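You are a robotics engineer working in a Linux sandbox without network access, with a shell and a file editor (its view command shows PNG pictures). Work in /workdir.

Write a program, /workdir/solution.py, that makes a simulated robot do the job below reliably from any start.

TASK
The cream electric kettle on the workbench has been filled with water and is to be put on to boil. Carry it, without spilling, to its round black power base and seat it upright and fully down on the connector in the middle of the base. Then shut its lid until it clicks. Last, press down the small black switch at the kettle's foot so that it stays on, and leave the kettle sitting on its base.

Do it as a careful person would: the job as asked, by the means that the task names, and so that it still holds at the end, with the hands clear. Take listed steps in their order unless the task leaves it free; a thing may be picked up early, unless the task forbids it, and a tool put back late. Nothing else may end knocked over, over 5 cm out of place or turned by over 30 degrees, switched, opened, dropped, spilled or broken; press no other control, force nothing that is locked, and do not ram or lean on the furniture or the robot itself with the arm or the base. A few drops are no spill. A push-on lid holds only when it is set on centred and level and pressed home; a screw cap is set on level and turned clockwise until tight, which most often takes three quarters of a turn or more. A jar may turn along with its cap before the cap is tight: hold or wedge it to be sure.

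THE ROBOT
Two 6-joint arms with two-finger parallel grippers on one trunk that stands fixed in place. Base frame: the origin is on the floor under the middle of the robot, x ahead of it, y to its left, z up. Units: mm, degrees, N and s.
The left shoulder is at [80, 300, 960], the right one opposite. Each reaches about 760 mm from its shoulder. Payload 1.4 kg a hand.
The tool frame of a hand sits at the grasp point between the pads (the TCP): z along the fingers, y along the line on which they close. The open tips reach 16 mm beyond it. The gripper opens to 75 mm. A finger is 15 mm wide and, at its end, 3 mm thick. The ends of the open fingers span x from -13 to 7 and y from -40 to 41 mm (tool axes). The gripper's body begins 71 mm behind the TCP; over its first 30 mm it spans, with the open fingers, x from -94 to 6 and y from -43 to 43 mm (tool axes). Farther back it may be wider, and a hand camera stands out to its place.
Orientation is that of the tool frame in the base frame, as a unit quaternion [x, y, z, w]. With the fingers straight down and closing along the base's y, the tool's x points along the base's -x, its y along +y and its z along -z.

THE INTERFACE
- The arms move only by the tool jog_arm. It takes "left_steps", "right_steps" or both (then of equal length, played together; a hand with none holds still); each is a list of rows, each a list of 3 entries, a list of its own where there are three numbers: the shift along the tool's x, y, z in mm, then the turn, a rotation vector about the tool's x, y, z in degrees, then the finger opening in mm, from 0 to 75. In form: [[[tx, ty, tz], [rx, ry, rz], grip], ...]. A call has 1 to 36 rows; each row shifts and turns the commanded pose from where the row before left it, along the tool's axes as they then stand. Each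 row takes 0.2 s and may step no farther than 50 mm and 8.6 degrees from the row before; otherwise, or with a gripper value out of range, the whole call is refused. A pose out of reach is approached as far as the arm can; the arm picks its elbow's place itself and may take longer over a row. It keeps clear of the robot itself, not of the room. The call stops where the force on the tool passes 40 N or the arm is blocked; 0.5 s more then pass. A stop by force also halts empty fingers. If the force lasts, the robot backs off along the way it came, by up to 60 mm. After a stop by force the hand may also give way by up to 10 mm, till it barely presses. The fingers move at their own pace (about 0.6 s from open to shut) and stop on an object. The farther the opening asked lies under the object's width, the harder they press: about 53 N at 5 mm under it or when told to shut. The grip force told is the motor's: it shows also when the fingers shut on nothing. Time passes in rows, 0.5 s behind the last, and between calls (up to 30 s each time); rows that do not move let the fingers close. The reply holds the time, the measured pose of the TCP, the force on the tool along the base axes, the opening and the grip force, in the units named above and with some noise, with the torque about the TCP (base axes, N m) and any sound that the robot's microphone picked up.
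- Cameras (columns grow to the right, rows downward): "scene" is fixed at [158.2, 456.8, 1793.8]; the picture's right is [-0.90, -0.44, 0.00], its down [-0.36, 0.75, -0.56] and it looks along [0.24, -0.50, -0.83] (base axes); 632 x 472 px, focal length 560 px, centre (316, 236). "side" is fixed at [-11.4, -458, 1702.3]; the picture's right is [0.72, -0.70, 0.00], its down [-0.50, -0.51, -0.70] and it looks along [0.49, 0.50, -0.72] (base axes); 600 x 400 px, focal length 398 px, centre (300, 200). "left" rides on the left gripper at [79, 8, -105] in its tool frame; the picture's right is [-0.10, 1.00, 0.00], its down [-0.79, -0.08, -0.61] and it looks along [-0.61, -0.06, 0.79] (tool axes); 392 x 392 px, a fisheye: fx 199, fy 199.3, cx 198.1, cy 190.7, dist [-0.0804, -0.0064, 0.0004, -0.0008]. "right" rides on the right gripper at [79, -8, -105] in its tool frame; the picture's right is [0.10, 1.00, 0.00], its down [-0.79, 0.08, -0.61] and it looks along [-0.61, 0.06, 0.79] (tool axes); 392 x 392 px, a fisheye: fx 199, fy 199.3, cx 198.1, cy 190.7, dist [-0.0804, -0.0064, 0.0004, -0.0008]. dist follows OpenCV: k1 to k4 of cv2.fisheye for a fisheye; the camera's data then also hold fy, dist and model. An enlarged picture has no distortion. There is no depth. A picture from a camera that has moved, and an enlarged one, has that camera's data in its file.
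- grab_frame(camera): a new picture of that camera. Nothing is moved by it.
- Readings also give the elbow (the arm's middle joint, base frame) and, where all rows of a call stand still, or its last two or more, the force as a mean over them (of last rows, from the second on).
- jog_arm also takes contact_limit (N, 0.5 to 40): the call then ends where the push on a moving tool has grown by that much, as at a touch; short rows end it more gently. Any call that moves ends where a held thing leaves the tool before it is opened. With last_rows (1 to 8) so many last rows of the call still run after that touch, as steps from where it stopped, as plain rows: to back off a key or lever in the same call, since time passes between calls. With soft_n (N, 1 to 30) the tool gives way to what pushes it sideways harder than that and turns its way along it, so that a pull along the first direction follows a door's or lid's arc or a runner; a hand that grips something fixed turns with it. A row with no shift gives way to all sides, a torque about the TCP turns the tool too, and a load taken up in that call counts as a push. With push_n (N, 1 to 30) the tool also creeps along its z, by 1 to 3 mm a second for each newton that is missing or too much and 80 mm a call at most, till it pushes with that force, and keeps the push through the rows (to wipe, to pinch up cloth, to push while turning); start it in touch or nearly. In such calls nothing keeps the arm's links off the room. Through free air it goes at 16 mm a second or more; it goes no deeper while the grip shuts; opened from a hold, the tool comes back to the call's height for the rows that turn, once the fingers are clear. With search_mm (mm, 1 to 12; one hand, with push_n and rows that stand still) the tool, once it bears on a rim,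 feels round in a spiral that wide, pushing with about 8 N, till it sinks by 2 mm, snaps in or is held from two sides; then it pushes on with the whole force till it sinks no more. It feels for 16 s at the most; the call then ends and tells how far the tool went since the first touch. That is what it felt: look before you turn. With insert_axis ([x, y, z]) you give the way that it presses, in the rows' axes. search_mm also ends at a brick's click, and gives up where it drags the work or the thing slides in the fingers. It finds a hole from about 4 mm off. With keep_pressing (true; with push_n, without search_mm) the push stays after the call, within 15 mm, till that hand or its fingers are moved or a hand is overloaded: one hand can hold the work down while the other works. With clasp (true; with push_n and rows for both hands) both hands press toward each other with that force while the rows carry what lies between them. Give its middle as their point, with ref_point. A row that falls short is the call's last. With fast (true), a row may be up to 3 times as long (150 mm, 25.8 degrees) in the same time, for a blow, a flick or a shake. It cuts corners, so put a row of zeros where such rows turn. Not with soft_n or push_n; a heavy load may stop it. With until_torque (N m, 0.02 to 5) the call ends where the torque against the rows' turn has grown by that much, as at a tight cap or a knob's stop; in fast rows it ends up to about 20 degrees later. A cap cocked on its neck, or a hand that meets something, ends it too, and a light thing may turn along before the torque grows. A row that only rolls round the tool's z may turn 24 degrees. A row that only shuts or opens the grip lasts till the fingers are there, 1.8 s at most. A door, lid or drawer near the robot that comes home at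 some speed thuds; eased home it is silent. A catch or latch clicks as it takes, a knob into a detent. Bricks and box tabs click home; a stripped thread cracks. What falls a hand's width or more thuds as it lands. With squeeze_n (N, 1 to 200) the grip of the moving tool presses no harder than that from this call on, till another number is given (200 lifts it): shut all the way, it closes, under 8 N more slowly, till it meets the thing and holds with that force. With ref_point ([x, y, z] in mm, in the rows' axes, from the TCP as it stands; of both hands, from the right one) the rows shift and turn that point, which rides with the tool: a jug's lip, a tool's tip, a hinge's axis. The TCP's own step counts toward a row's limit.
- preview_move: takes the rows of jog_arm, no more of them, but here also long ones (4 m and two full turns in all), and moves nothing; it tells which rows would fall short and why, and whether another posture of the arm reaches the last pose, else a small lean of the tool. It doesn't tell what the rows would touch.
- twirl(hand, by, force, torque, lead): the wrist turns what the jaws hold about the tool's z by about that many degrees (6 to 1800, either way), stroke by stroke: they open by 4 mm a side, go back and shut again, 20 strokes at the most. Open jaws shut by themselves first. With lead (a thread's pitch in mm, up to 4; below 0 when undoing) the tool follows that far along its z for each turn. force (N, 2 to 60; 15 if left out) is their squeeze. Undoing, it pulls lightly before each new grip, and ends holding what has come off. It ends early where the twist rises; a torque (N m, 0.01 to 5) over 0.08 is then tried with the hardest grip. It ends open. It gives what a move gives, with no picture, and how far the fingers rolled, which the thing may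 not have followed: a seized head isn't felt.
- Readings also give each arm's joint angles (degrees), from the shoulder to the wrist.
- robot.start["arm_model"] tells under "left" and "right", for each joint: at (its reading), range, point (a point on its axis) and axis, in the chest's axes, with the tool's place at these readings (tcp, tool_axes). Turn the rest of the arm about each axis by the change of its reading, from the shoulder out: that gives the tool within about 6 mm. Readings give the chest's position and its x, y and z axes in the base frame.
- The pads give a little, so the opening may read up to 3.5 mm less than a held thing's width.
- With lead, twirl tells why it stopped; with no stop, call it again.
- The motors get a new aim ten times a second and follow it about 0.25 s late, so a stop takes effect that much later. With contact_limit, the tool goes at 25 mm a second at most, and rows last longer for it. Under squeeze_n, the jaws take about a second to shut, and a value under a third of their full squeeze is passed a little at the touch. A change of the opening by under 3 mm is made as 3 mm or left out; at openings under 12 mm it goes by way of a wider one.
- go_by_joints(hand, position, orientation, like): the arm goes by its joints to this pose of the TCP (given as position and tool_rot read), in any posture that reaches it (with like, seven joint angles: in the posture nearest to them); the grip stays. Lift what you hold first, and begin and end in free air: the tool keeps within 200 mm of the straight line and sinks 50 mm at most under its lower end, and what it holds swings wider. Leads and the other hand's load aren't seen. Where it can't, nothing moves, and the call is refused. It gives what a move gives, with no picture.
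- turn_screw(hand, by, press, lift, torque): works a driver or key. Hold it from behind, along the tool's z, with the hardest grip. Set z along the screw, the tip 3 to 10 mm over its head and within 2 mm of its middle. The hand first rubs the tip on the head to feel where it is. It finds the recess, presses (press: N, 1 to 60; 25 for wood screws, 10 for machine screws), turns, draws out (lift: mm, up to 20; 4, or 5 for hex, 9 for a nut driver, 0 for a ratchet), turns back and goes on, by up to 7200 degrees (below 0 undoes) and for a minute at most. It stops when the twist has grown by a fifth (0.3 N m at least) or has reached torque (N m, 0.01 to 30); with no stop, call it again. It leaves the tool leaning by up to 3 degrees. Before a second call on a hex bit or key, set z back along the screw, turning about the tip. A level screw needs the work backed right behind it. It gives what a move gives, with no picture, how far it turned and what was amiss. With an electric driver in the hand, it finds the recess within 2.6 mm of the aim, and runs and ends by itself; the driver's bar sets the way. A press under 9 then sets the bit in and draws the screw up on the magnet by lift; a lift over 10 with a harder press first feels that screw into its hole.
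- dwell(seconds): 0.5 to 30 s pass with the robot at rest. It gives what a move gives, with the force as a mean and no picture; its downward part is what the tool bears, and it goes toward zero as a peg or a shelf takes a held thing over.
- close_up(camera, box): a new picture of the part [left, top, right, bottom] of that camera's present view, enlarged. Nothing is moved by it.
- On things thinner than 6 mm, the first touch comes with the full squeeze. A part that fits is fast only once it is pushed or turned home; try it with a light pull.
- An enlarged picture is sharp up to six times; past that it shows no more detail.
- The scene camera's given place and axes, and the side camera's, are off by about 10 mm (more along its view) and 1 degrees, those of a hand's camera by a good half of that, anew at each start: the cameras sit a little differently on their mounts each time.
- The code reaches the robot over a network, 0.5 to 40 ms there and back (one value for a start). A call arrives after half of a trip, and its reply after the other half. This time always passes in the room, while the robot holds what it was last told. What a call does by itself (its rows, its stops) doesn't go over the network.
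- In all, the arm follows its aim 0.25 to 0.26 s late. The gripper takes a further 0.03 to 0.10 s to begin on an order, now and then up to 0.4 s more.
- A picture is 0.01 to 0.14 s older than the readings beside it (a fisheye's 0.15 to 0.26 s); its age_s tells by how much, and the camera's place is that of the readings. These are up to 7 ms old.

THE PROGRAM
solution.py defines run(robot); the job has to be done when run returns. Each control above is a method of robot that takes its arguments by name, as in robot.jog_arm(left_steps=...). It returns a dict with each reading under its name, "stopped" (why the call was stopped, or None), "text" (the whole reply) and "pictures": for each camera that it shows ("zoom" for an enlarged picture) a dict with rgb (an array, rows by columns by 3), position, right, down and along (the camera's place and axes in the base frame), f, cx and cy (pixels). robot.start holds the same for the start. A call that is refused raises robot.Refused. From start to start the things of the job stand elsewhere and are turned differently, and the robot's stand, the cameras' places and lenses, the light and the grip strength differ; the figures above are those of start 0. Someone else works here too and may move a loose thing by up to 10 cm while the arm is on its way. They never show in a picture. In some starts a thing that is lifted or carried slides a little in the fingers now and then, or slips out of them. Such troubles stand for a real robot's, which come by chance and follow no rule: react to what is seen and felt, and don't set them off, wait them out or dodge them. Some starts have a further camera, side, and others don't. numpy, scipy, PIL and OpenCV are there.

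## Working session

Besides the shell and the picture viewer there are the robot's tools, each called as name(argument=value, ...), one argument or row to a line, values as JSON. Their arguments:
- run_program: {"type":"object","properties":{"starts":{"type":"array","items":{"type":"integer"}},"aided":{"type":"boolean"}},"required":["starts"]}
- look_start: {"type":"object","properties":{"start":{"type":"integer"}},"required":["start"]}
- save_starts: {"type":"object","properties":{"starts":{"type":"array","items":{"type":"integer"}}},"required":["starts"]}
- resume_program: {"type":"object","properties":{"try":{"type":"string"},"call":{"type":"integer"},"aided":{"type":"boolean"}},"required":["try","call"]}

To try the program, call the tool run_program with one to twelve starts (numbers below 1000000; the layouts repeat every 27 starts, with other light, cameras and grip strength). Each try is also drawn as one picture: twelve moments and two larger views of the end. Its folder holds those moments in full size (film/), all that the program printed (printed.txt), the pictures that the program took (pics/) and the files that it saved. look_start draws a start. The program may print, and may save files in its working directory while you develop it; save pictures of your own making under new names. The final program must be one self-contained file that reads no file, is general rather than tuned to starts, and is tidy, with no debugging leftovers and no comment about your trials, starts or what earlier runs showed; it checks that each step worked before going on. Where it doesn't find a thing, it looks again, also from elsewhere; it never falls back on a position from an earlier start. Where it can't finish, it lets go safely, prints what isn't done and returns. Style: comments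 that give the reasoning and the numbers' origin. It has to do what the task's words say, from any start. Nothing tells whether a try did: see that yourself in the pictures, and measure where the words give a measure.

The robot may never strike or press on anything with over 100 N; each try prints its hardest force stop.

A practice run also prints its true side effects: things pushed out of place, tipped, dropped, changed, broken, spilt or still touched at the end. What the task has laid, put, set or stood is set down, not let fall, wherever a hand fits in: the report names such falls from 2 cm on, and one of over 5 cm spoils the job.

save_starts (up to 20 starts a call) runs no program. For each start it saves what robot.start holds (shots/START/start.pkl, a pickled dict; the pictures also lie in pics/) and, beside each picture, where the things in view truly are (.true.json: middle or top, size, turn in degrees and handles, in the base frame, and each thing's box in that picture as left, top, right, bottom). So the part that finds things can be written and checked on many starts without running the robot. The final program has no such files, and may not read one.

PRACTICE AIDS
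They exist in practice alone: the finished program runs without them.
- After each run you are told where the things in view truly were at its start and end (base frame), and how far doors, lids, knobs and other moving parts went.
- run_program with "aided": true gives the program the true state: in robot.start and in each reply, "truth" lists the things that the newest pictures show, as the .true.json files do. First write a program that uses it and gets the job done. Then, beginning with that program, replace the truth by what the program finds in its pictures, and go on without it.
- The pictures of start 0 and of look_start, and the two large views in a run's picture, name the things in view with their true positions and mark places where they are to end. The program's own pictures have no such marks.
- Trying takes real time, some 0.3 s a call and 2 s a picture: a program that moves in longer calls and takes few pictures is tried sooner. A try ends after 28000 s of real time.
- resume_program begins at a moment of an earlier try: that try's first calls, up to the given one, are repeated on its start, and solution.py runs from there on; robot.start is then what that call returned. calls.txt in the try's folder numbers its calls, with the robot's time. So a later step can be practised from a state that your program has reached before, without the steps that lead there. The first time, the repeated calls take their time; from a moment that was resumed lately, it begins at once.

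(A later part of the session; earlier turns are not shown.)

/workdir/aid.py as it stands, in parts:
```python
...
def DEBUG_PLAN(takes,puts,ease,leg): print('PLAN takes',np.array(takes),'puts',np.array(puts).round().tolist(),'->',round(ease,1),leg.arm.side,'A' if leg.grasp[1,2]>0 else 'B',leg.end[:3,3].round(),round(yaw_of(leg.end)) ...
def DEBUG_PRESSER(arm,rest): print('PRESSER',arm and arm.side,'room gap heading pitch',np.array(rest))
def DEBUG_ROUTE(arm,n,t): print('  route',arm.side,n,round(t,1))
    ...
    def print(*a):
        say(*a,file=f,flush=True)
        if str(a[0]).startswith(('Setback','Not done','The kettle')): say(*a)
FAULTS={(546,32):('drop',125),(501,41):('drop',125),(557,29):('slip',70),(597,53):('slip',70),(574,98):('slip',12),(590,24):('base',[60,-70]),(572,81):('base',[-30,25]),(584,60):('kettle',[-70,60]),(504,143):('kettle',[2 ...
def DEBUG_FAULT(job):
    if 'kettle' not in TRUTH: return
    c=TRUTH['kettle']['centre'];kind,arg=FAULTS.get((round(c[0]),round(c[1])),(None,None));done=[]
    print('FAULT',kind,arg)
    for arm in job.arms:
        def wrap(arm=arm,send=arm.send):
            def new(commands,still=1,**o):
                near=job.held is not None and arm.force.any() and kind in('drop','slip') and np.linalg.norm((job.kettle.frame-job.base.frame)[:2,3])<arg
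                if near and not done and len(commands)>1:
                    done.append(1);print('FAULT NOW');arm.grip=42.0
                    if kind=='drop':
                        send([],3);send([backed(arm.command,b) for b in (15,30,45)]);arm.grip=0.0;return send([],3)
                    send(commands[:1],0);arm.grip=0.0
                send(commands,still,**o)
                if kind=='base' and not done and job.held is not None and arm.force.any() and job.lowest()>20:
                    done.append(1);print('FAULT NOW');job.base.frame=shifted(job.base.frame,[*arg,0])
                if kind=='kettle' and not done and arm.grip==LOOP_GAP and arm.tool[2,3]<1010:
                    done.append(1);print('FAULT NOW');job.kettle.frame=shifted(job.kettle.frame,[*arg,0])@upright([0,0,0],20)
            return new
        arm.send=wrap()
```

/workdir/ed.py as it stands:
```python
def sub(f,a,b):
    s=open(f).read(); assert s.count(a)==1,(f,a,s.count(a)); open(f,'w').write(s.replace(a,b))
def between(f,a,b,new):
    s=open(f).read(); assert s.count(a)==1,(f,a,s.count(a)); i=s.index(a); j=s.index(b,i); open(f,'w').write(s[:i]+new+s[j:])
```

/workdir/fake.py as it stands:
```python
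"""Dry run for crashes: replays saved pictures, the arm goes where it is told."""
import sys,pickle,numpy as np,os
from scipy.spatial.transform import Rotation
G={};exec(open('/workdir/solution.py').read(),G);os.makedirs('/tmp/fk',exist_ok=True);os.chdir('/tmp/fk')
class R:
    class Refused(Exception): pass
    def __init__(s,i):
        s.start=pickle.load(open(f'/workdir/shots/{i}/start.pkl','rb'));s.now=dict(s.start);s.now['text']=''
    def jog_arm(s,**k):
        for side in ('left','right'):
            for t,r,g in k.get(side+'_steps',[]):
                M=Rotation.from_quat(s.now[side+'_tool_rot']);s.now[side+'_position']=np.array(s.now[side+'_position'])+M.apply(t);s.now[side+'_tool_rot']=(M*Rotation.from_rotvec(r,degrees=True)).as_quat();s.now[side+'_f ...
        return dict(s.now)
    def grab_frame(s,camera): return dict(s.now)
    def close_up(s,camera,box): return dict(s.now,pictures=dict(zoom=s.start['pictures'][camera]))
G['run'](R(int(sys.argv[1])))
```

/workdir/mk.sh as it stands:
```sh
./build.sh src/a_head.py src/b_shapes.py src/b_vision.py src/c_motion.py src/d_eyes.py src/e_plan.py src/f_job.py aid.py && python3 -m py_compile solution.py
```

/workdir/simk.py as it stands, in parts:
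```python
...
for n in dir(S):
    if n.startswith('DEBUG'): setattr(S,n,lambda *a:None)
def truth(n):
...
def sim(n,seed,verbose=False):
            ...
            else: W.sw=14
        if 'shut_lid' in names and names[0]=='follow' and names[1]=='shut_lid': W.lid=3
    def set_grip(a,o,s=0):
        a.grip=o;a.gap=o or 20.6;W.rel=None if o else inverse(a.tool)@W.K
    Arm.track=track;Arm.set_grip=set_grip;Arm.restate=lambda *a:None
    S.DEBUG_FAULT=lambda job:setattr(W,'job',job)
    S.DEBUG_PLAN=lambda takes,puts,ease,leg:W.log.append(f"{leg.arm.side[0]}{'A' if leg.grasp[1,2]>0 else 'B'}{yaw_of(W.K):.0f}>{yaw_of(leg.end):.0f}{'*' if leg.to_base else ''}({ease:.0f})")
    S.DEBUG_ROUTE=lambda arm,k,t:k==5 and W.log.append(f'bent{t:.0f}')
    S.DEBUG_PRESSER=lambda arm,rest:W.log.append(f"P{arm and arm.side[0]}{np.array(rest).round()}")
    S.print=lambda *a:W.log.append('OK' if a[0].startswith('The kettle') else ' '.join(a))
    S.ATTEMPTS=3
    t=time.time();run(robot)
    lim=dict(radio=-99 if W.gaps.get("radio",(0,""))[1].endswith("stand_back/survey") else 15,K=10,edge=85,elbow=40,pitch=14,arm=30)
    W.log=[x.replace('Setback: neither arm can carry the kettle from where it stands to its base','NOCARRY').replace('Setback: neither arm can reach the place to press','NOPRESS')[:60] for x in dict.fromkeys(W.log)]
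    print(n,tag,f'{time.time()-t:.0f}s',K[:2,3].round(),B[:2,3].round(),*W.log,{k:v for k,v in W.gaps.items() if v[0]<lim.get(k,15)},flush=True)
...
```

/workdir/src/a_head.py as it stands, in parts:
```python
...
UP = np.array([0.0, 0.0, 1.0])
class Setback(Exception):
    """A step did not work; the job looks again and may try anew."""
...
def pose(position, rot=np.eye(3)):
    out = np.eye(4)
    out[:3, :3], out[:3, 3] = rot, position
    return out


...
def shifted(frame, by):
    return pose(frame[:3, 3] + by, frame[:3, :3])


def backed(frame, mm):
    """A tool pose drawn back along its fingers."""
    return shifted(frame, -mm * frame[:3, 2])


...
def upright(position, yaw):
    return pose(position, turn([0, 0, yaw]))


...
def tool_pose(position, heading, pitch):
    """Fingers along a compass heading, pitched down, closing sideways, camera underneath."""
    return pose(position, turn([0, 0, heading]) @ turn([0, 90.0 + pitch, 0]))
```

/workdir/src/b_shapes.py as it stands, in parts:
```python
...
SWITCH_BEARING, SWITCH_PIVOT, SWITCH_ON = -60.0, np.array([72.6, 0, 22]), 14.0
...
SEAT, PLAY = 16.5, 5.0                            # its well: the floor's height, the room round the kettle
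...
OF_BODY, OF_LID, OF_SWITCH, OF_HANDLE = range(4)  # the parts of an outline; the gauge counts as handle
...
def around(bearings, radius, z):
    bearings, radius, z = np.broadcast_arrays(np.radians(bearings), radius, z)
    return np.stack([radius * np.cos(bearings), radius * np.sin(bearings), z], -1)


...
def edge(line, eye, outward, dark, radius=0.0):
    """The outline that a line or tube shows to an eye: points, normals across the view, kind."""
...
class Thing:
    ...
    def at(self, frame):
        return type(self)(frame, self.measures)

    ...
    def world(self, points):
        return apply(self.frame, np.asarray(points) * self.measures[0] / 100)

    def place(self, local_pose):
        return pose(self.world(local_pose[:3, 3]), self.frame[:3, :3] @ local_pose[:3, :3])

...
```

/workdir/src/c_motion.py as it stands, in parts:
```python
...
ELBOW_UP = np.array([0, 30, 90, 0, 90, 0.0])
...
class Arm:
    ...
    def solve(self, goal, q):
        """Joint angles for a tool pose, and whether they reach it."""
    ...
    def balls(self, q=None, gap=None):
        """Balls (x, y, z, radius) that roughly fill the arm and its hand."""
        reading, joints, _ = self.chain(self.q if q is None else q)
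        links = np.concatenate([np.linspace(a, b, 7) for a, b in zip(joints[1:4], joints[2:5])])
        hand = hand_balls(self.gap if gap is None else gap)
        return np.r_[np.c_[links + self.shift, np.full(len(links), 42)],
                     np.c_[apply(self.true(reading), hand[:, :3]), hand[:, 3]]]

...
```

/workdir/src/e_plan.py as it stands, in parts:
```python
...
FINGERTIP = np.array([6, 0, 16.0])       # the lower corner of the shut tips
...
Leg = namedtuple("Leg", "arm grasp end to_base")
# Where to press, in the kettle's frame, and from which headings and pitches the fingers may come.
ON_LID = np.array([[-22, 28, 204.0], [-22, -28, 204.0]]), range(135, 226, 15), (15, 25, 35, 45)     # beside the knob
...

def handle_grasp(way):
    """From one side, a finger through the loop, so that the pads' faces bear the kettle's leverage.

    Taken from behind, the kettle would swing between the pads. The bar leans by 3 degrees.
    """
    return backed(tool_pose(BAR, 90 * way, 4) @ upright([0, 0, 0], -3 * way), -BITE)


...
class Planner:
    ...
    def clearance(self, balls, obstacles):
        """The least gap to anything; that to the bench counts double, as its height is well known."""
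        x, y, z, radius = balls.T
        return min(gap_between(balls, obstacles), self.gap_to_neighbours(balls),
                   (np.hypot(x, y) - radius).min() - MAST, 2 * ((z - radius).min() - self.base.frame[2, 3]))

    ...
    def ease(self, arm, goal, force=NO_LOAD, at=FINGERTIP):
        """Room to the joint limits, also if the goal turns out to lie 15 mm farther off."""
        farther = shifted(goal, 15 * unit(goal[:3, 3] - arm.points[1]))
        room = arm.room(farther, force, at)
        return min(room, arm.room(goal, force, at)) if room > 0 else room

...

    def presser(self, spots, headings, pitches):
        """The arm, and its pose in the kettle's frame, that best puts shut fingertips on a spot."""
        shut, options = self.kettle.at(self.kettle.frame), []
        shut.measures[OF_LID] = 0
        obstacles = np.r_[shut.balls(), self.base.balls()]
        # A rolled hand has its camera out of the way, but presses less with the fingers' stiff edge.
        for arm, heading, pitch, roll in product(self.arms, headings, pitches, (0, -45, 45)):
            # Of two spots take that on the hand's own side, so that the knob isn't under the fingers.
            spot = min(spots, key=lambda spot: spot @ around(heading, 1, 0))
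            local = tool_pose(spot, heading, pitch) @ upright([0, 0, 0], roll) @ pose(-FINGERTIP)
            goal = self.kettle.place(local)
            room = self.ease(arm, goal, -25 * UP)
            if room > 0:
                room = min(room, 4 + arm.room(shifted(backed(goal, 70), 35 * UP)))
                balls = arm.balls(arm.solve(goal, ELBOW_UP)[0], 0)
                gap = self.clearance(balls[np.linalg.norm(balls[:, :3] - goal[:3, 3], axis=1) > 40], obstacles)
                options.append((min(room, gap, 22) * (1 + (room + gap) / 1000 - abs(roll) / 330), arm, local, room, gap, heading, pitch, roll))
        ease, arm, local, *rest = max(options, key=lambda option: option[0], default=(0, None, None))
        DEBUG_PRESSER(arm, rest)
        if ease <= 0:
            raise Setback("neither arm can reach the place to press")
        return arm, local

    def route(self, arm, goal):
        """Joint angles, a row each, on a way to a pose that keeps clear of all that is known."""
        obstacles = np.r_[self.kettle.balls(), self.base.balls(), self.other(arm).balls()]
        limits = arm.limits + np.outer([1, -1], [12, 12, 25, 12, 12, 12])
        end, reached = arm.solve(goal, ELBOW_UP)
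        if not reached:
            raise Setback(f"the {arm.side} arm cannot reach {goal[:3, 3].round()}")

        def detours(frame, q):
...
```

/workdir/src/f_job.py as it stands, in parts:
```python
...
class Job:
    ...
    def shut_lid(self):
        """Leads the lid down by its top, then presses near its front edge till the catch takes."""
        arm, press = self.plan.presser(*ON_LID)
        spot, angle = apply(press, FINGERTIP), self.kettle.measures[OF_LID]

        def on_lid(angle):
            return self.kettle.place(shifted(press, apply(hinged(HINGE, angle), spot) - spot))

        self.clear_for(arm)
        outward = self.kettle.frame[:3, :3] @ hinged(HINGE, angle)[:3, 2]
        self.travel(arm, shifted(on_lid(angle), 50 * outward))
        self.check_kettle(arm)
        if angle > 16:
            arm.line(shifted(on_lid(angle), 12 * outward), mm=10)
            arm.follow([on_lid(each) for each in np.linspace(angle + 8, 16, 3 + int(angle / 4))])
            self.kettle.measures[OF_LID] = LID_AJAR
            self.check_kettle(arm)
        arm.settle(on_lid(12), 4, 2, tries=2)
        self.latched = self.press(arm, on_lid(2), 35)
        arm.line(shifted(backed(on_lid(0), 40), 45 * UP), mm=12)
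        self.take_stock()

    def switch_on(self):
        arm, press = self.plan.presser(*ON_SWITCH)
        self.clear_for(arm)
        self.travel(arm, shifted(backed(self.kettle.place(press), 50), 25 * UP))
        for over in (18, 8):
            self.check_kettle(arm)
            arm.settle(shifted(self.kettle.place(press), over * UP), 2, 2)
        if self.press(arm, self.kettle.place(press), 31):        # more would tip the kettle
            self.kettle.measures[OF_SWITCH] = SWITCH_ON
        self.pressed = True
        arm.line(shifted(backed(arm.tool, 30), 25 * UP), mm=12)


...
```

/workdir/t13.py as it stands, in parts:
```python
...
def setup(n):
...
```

```bash
cd /workdir && cat > t14.py <<'E'
from simk import *
from t13 import setup
for xy,yaw in (((673,-84),185),((700,-60),195),((707,-66),205),((720,-100),195),((720,-150),150)):
    arms,w,P=setup(4);K=w.kettle;w.base.frame[:2,3]=xy;P=Planner(arms,w);K.frame=upright(w.base.world(SEAT*UP),yaw);K.measures[1]=0
    obstacles=np.r_[K.balls(),w.base.balls()];o=[]
    for arm,h,p,r in product(arms,range(105,256,15),(5,10,15,25,35),(0,-45,45,-90,90)):
        spot=min(ON_LID[0],key=lambda s:s@around(h,1,0))
        local=tool_pose(spot,h,p)@upright([0,0,0],r)@pose(-FINGERTIP);goal=K.place(local)
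        room=P.ease(arm,goal,-25*UP)
        if room>0:
            q=arm.solve(goal,ELBOW_UP)[0];balls=arm.balls(q,0);gap=P.clearance(balls[np.linalg.norm(balls[:,:3]-goal[:3,3],axis=1)>40],obstacles)
            o.append((round(min(room,gap)),round(room),round(gap),arm.side[0],h,p,r,round(q[2])))
    print(xy,yaw,sorted(o)[::-1][:7])
E
python3 t14.py
```

```text
(673, -84) 185 [(9, 9, 9, 'r', 210, 10, 45, 60), (7, 7, 8, 'r', 195, 15, 0, 59), (6, 18, 6, 'r', 210, 5, 45, 67), (3, 19, 3, 'r', 195, 10, 0, 68), (2, 8, 2, 'r', 210, 15, 90, 59), (2, 3, 2, 'l', 150, 10, -90, 55), (2, 2, 12, 'r', 210, 15, 45, 49)]
(700, -60) 195 [(3, 3, 5, 'l', 135, 5, -90, 53), (3, 3, 4, 'l', 105, 5, 90, 53), (2, 3, 2, 'l', 150, 10, -90, 54), (2, 2, 6, 'l', 150, 5, -45, 49), (2, 2, 2, 'l', 120, 5, 45, 47), (1, 1, 11, 'l', 135, 5, -45, 43), (1, 1, 7, 'l', 135, 10, -90, 45)]
(707, -66) 205 [(5, 6, 5, 'l', 135, 5, -90, 57), (4, 6, 4, 'l', 105, 5, 90, 58), (2, 2, 7, 'l', 135, 10, -90, 51), (2, 2, 6, 'l', 105, 10, 90, 51), (2, 2, 2, 'l', 150, 10, -90, 51), (1, 1, 11, 'l', 135, 5, -45, 46), (1, 1, 10, 'l', 120, 5, -90, 46)]
(720, -100) 195 [(-2, 2, -2, 'r', 195, 5, 0, 49), (-2, 1, -2, 'r', 165, 5, 0, 45), (-4, 3, -4, 'r', 180, 5, 0, 53), (-7, 3, -7, 'r', 180, 5, -45, 55), (-7, 1, -7, 'r', 195, 10, 90, 44), (-9, 1, -9, 'r', 180, 10, -45, 45), (-9, 0, -9, 'r', 225, 10, -90, 42)]
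(720, -150) 150 [(13, 16, 13, 'r', 225, 10, 45, 66), (11, 24, 11, 'r', 225, 5, 45, 73), (11, 11, 12, 'r', 210, 15, 45, 61), (10, 10, 13, 'r', 240, 5, 45, 61), (9, 21, 9, 'r', 210, 10, 45, 70), (9, 13, 9, 'r', 225, 10, 0, 64), (8, 15, 8, 'r', 255, 15, -90, 67)]
```

```bash
cd /workdir && python3 - <<'E'
from ed import *
f='src/e_plan.py'
between(f,'''# Where to press, in the kettle's frame''','''

def handle_grasp''','''# Where to press, in the kettle's frame, and from which headings and pitches the fingers may come:
# beside the lid's knob or, if that is too far off, nearer the hinge, where it takes more force;
# on the switch's inner half, since a fingertip creeps outward.
ON_LID = [(np.array([[x, y, 204.0], [x, -y, 204.0]]), range(135, 226, 15), pitches)
          for x, y, pitches in ((-22, 28, (15, 25, 35, 45)), (3, 34, (8, 15, 25)))]
ON_SWITCH = [([around(SWITCH_BEARING, 108, 25.5)], range(45, 196, 15), (20, 30, 40, 50))]
''')
between(f,'''    def presser(self''','''    def route(self''','''    def presses(self, spots, headings, pitches):
        """Ways to put shut fingertips on a spot: their ease, the arm, its pose in the kettle's frame."""
        shut = self.kettle.at(self.kettle.frame)
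        shut.measures[OF_LID] = 0
        obstacles = np.r_[shut.balls(), self.base.balls()]
        # A rolled hand has its camera out of the way, but presses less with the fingers' stiff edge.
        for arm, heading, pitch, roll in product(self.arms, headings, pitches, (0, -45, 45)):
            # Of two spots take that on the hand's own side, so that the knob isn't under the fingers.
            spot = min(spots, key=lambda spot: spot @ around(heading, 1, 0))
            local = tool_pose(spot, heading, pitch) @ upright([0, 0, 0], roll) @ pose(-FINGERTIP)
            goal = self.kettle.place(local)
            room = self.ease(arm, goal, -25 * UP)
            if room > 0:
                room = min(room, 4 + arm.room(shifted(backed(goal, 70), 35 * UP)))
                balls = arm.balls(arm.solve(goal, ELBOW_UP)[0], 0)
                gap = self.clearance(balls[np.linalg.norm(balls[:, :3] - goal[:3, 3], axis=1) > 40], obstacles)
                DEBUG_PRESSES(local, room, gap, heading, pitch, roll, spot[0])
                yield min(room, gap, 22) * (1 + (room + gap) / 1000 - abs(roll) / 330), arm, local

    def presser(self, choices):
        options = [(0, None, None)]
        for choice in choices:
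            options += self.presses(*choice)
            ease, arm, local = max(options, key=lambda option: option[0])
            if ease > 3:
                break
        DEBUG_PRESSER(arm, local)
        if not arm:
            raise Setback("neither arm can reach the place to press")
        return arm, local

''')
f='src/f_job.py'
sub(f,'presser(*ON_LID)','presser(ON_LID)');sub(f,'presser(*ON_SWITCH)','presser(ON_SWITCH)')
sub('aid.py','''def DEBUG_PRESSER(arm,rest): print('PRESSER',arm and arm.side,'room gap heading pitch',np.array(rest))''','''PRS={}
def DEBUG_PRESSES(local,*rest): PRS[id(local)]=rest
def DEBUG_PRESSER(arm,local): print('PRESSER',arm and arm.side,'room gap heading pitch',np.array(PRS.get(id(local),0)))''')
sub('simk.py',"if n.startswith('DEBUG'):","if n.startswith('DEBUG') and n!='DEBUG_PRESSES':")
sub('simk.py',"{np.array(rest).round()}","{np.array(S.PRS.get(id(rest),0)).round()}")
E
./mk.sh; python3 simk.py '[4,16,3]' '[0,101,102,103,104,6,3]' | cut -c1-220
```

```text
4 0 2s [586. 171.] [673. -84.] lA-85>-175*(17) Pr[  7.   8. 195.  15.   0. -22.] Pl[ 35.  33. 150.  30.   0.  54.] OK {}
16 0 2s [622. 141.] [647. -75.] lA-159>-175*(23) Pr[ 13.  12. 210.  15.  45. -22.] Pl[ 45.  33. 150.  30.   0.  54.] OK {}
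3 0 3s [564. 112.] [ 678. -136.] lA-98>-165(8) rB-165>150*(9) Pr[ 30.  15. 225.  15.  45. -22.] Pl[ 23.  27. 195.  20. -45.  54.] OK {}
4 101 3s [607. 202.] [698. -51.] lA-94>-165*(17) Pl[  9.  19. 150.   8. -45.   3.] Pl[ 35.  33. 135.  30.   0.  54.] OK {}
16 101 2s [611. 136.] [638. -79.] lA-148>-175*(24) Pr[ 18.  12. 210.  15.  45. -22.] Pl[ 47.  33. 150.  30.   0.  54.] OK {}
3 101 3s [555.  97.] [ 685. -143.] lA-91>-165(7) rB-165>150*(8) Pr[ 27.  15. 225.  15.  45. -22.] Pl[ 18.  27. 195.  20. -45.  54.] OK {}
4 102 3s [618. 189.] [703. -67.] lA-77>-155*(11) Pr[ 13.  11. 165.   8.   0.   3.] Pr[ 34.  32. 180.  30.   0.  54.] OK {}
16 102 2s [619. 164.] [634. -52.] lA-151>-175*(25) Pr[ 18.  12. 210.  15.  45. -22.] Pl[ 53.  33. 150.  30.   0.  54.] OK {}
3 102 2s [546.  83.] [ 650. -170.] lA-110>-165*(4) Pr[ 16.   8. 150.  15.   0. -22.] Pr[ 61.  32. 180.  30.   0.  54.] OK {}
4 103 3s [610. 185.] [707. -66.] lA-87>-155*(9) Pr[ 11.  11. 165.   8.   0.   3.] Pr[ 32.  32. 180.  30.   0.  54.] OK {}
16 103 3s [647. 163.] [678. -52.] lA-160>-175*(19) Pr[ 21.  17. 210.   8.  45.   3.] Pl[ 39.  33. 150.  30.   0.  54.] OK {}
3 103 2s [538. 110.] [ 641. -143.] lA-101>-175*(18) Pr[ 11.  11. 195.  25.   0. -22.] Pr[ 51.  32. 180.  30.   0.  54.] OK {}
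4 104 3s [618. 175.] [688. -85.] lA-86>-165*(14) Pr[ 15.  11. 165.   8.   0.   3.] Pr[ 33.  32. 180.  30.   0.  54.] OK {}
16 104 2s [610. 125.] [649. -89.] lA-158>-175*(27) Pr[ 13.  12. 210.  15.  45. -22.] Pl[ 42.  33. 150.  30.   0.  54.] OK {}
3 104 3s [560.  90.] [ 682. -155.] lA-101>-165(6) rB-165>150*(7) Pr[ 29.  15. 225.  15.  45. -22.] Pl[ 16.  27. 195.  20. -45.  54.] OK {}
4 6 3s [586. 171.] [673. -84.] B[31.  1.] lA-85>-175*(17) Pr[ 16.  11. 165.   8.   0.   3.] Pr[ 36.  32. 180.  30.   0.  54.] OK {}
16 6 3s [622. 141.] [647. -75.] B[ 61. -14.] lA-159>-175*(23) Pr[  9.   8. 150.   8.  45.   3.] Pr[ 27.  32. 180.  30.   0.  54.] OK {}
3 6 3s [564. 112.] [ 678. -136.] B[-38.  20.] lA-98>-165(8) lA-165>-175*(19) Pr[ 22.  12. 210.  15.  45. -22.] Pr[ 46.  32. 180.  30.   0.  54.] OK {}
4 3 3s [586. 171.] [673. -84.] K[57.  1.] lA-85>-175*(17) lA-77>-175*(16) Pr[  7.   8. 195.  15.   0. -22.] Pl[ 35.  33. 150.  30.   0.  54.] OK {'K-former': (13, 'l:take_weight/carry')}
16 3 3s [622. 141.] [647. -75.] B[90. 36.] lA-159>-175*(23) Pr[  2.   2. 165.   8.  45.   3.] Pl[ 23.  33. 135.  30.   0.  54.] OK {}
3 3 3s [564. 112.] [ 678. -136.] B[-84.  19.] lA-98>-165(8) lA-165>-175*(19) Pr[ 29.  17. 195.  25.   0. -22.] Pr[ 58.  32. 180.  30.   0.  54.] OK {}
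```

```bash
cd /workdir && sed -i 's/^def DEBUG_FAULT(job):/FAULTS_ON=False\ndef DEBUG_FAULT(job):\n    if not FAULTS_ON: return/' aid.py && ./mk.sh && python3 fake.py 3 2>&1 | tail -3
```

```text
  File "<string>", line 1207, in stand_back
  File "<string>", line 729, in restate
AttributeError: 'R' object has no attribute 'go_by_joints'
```

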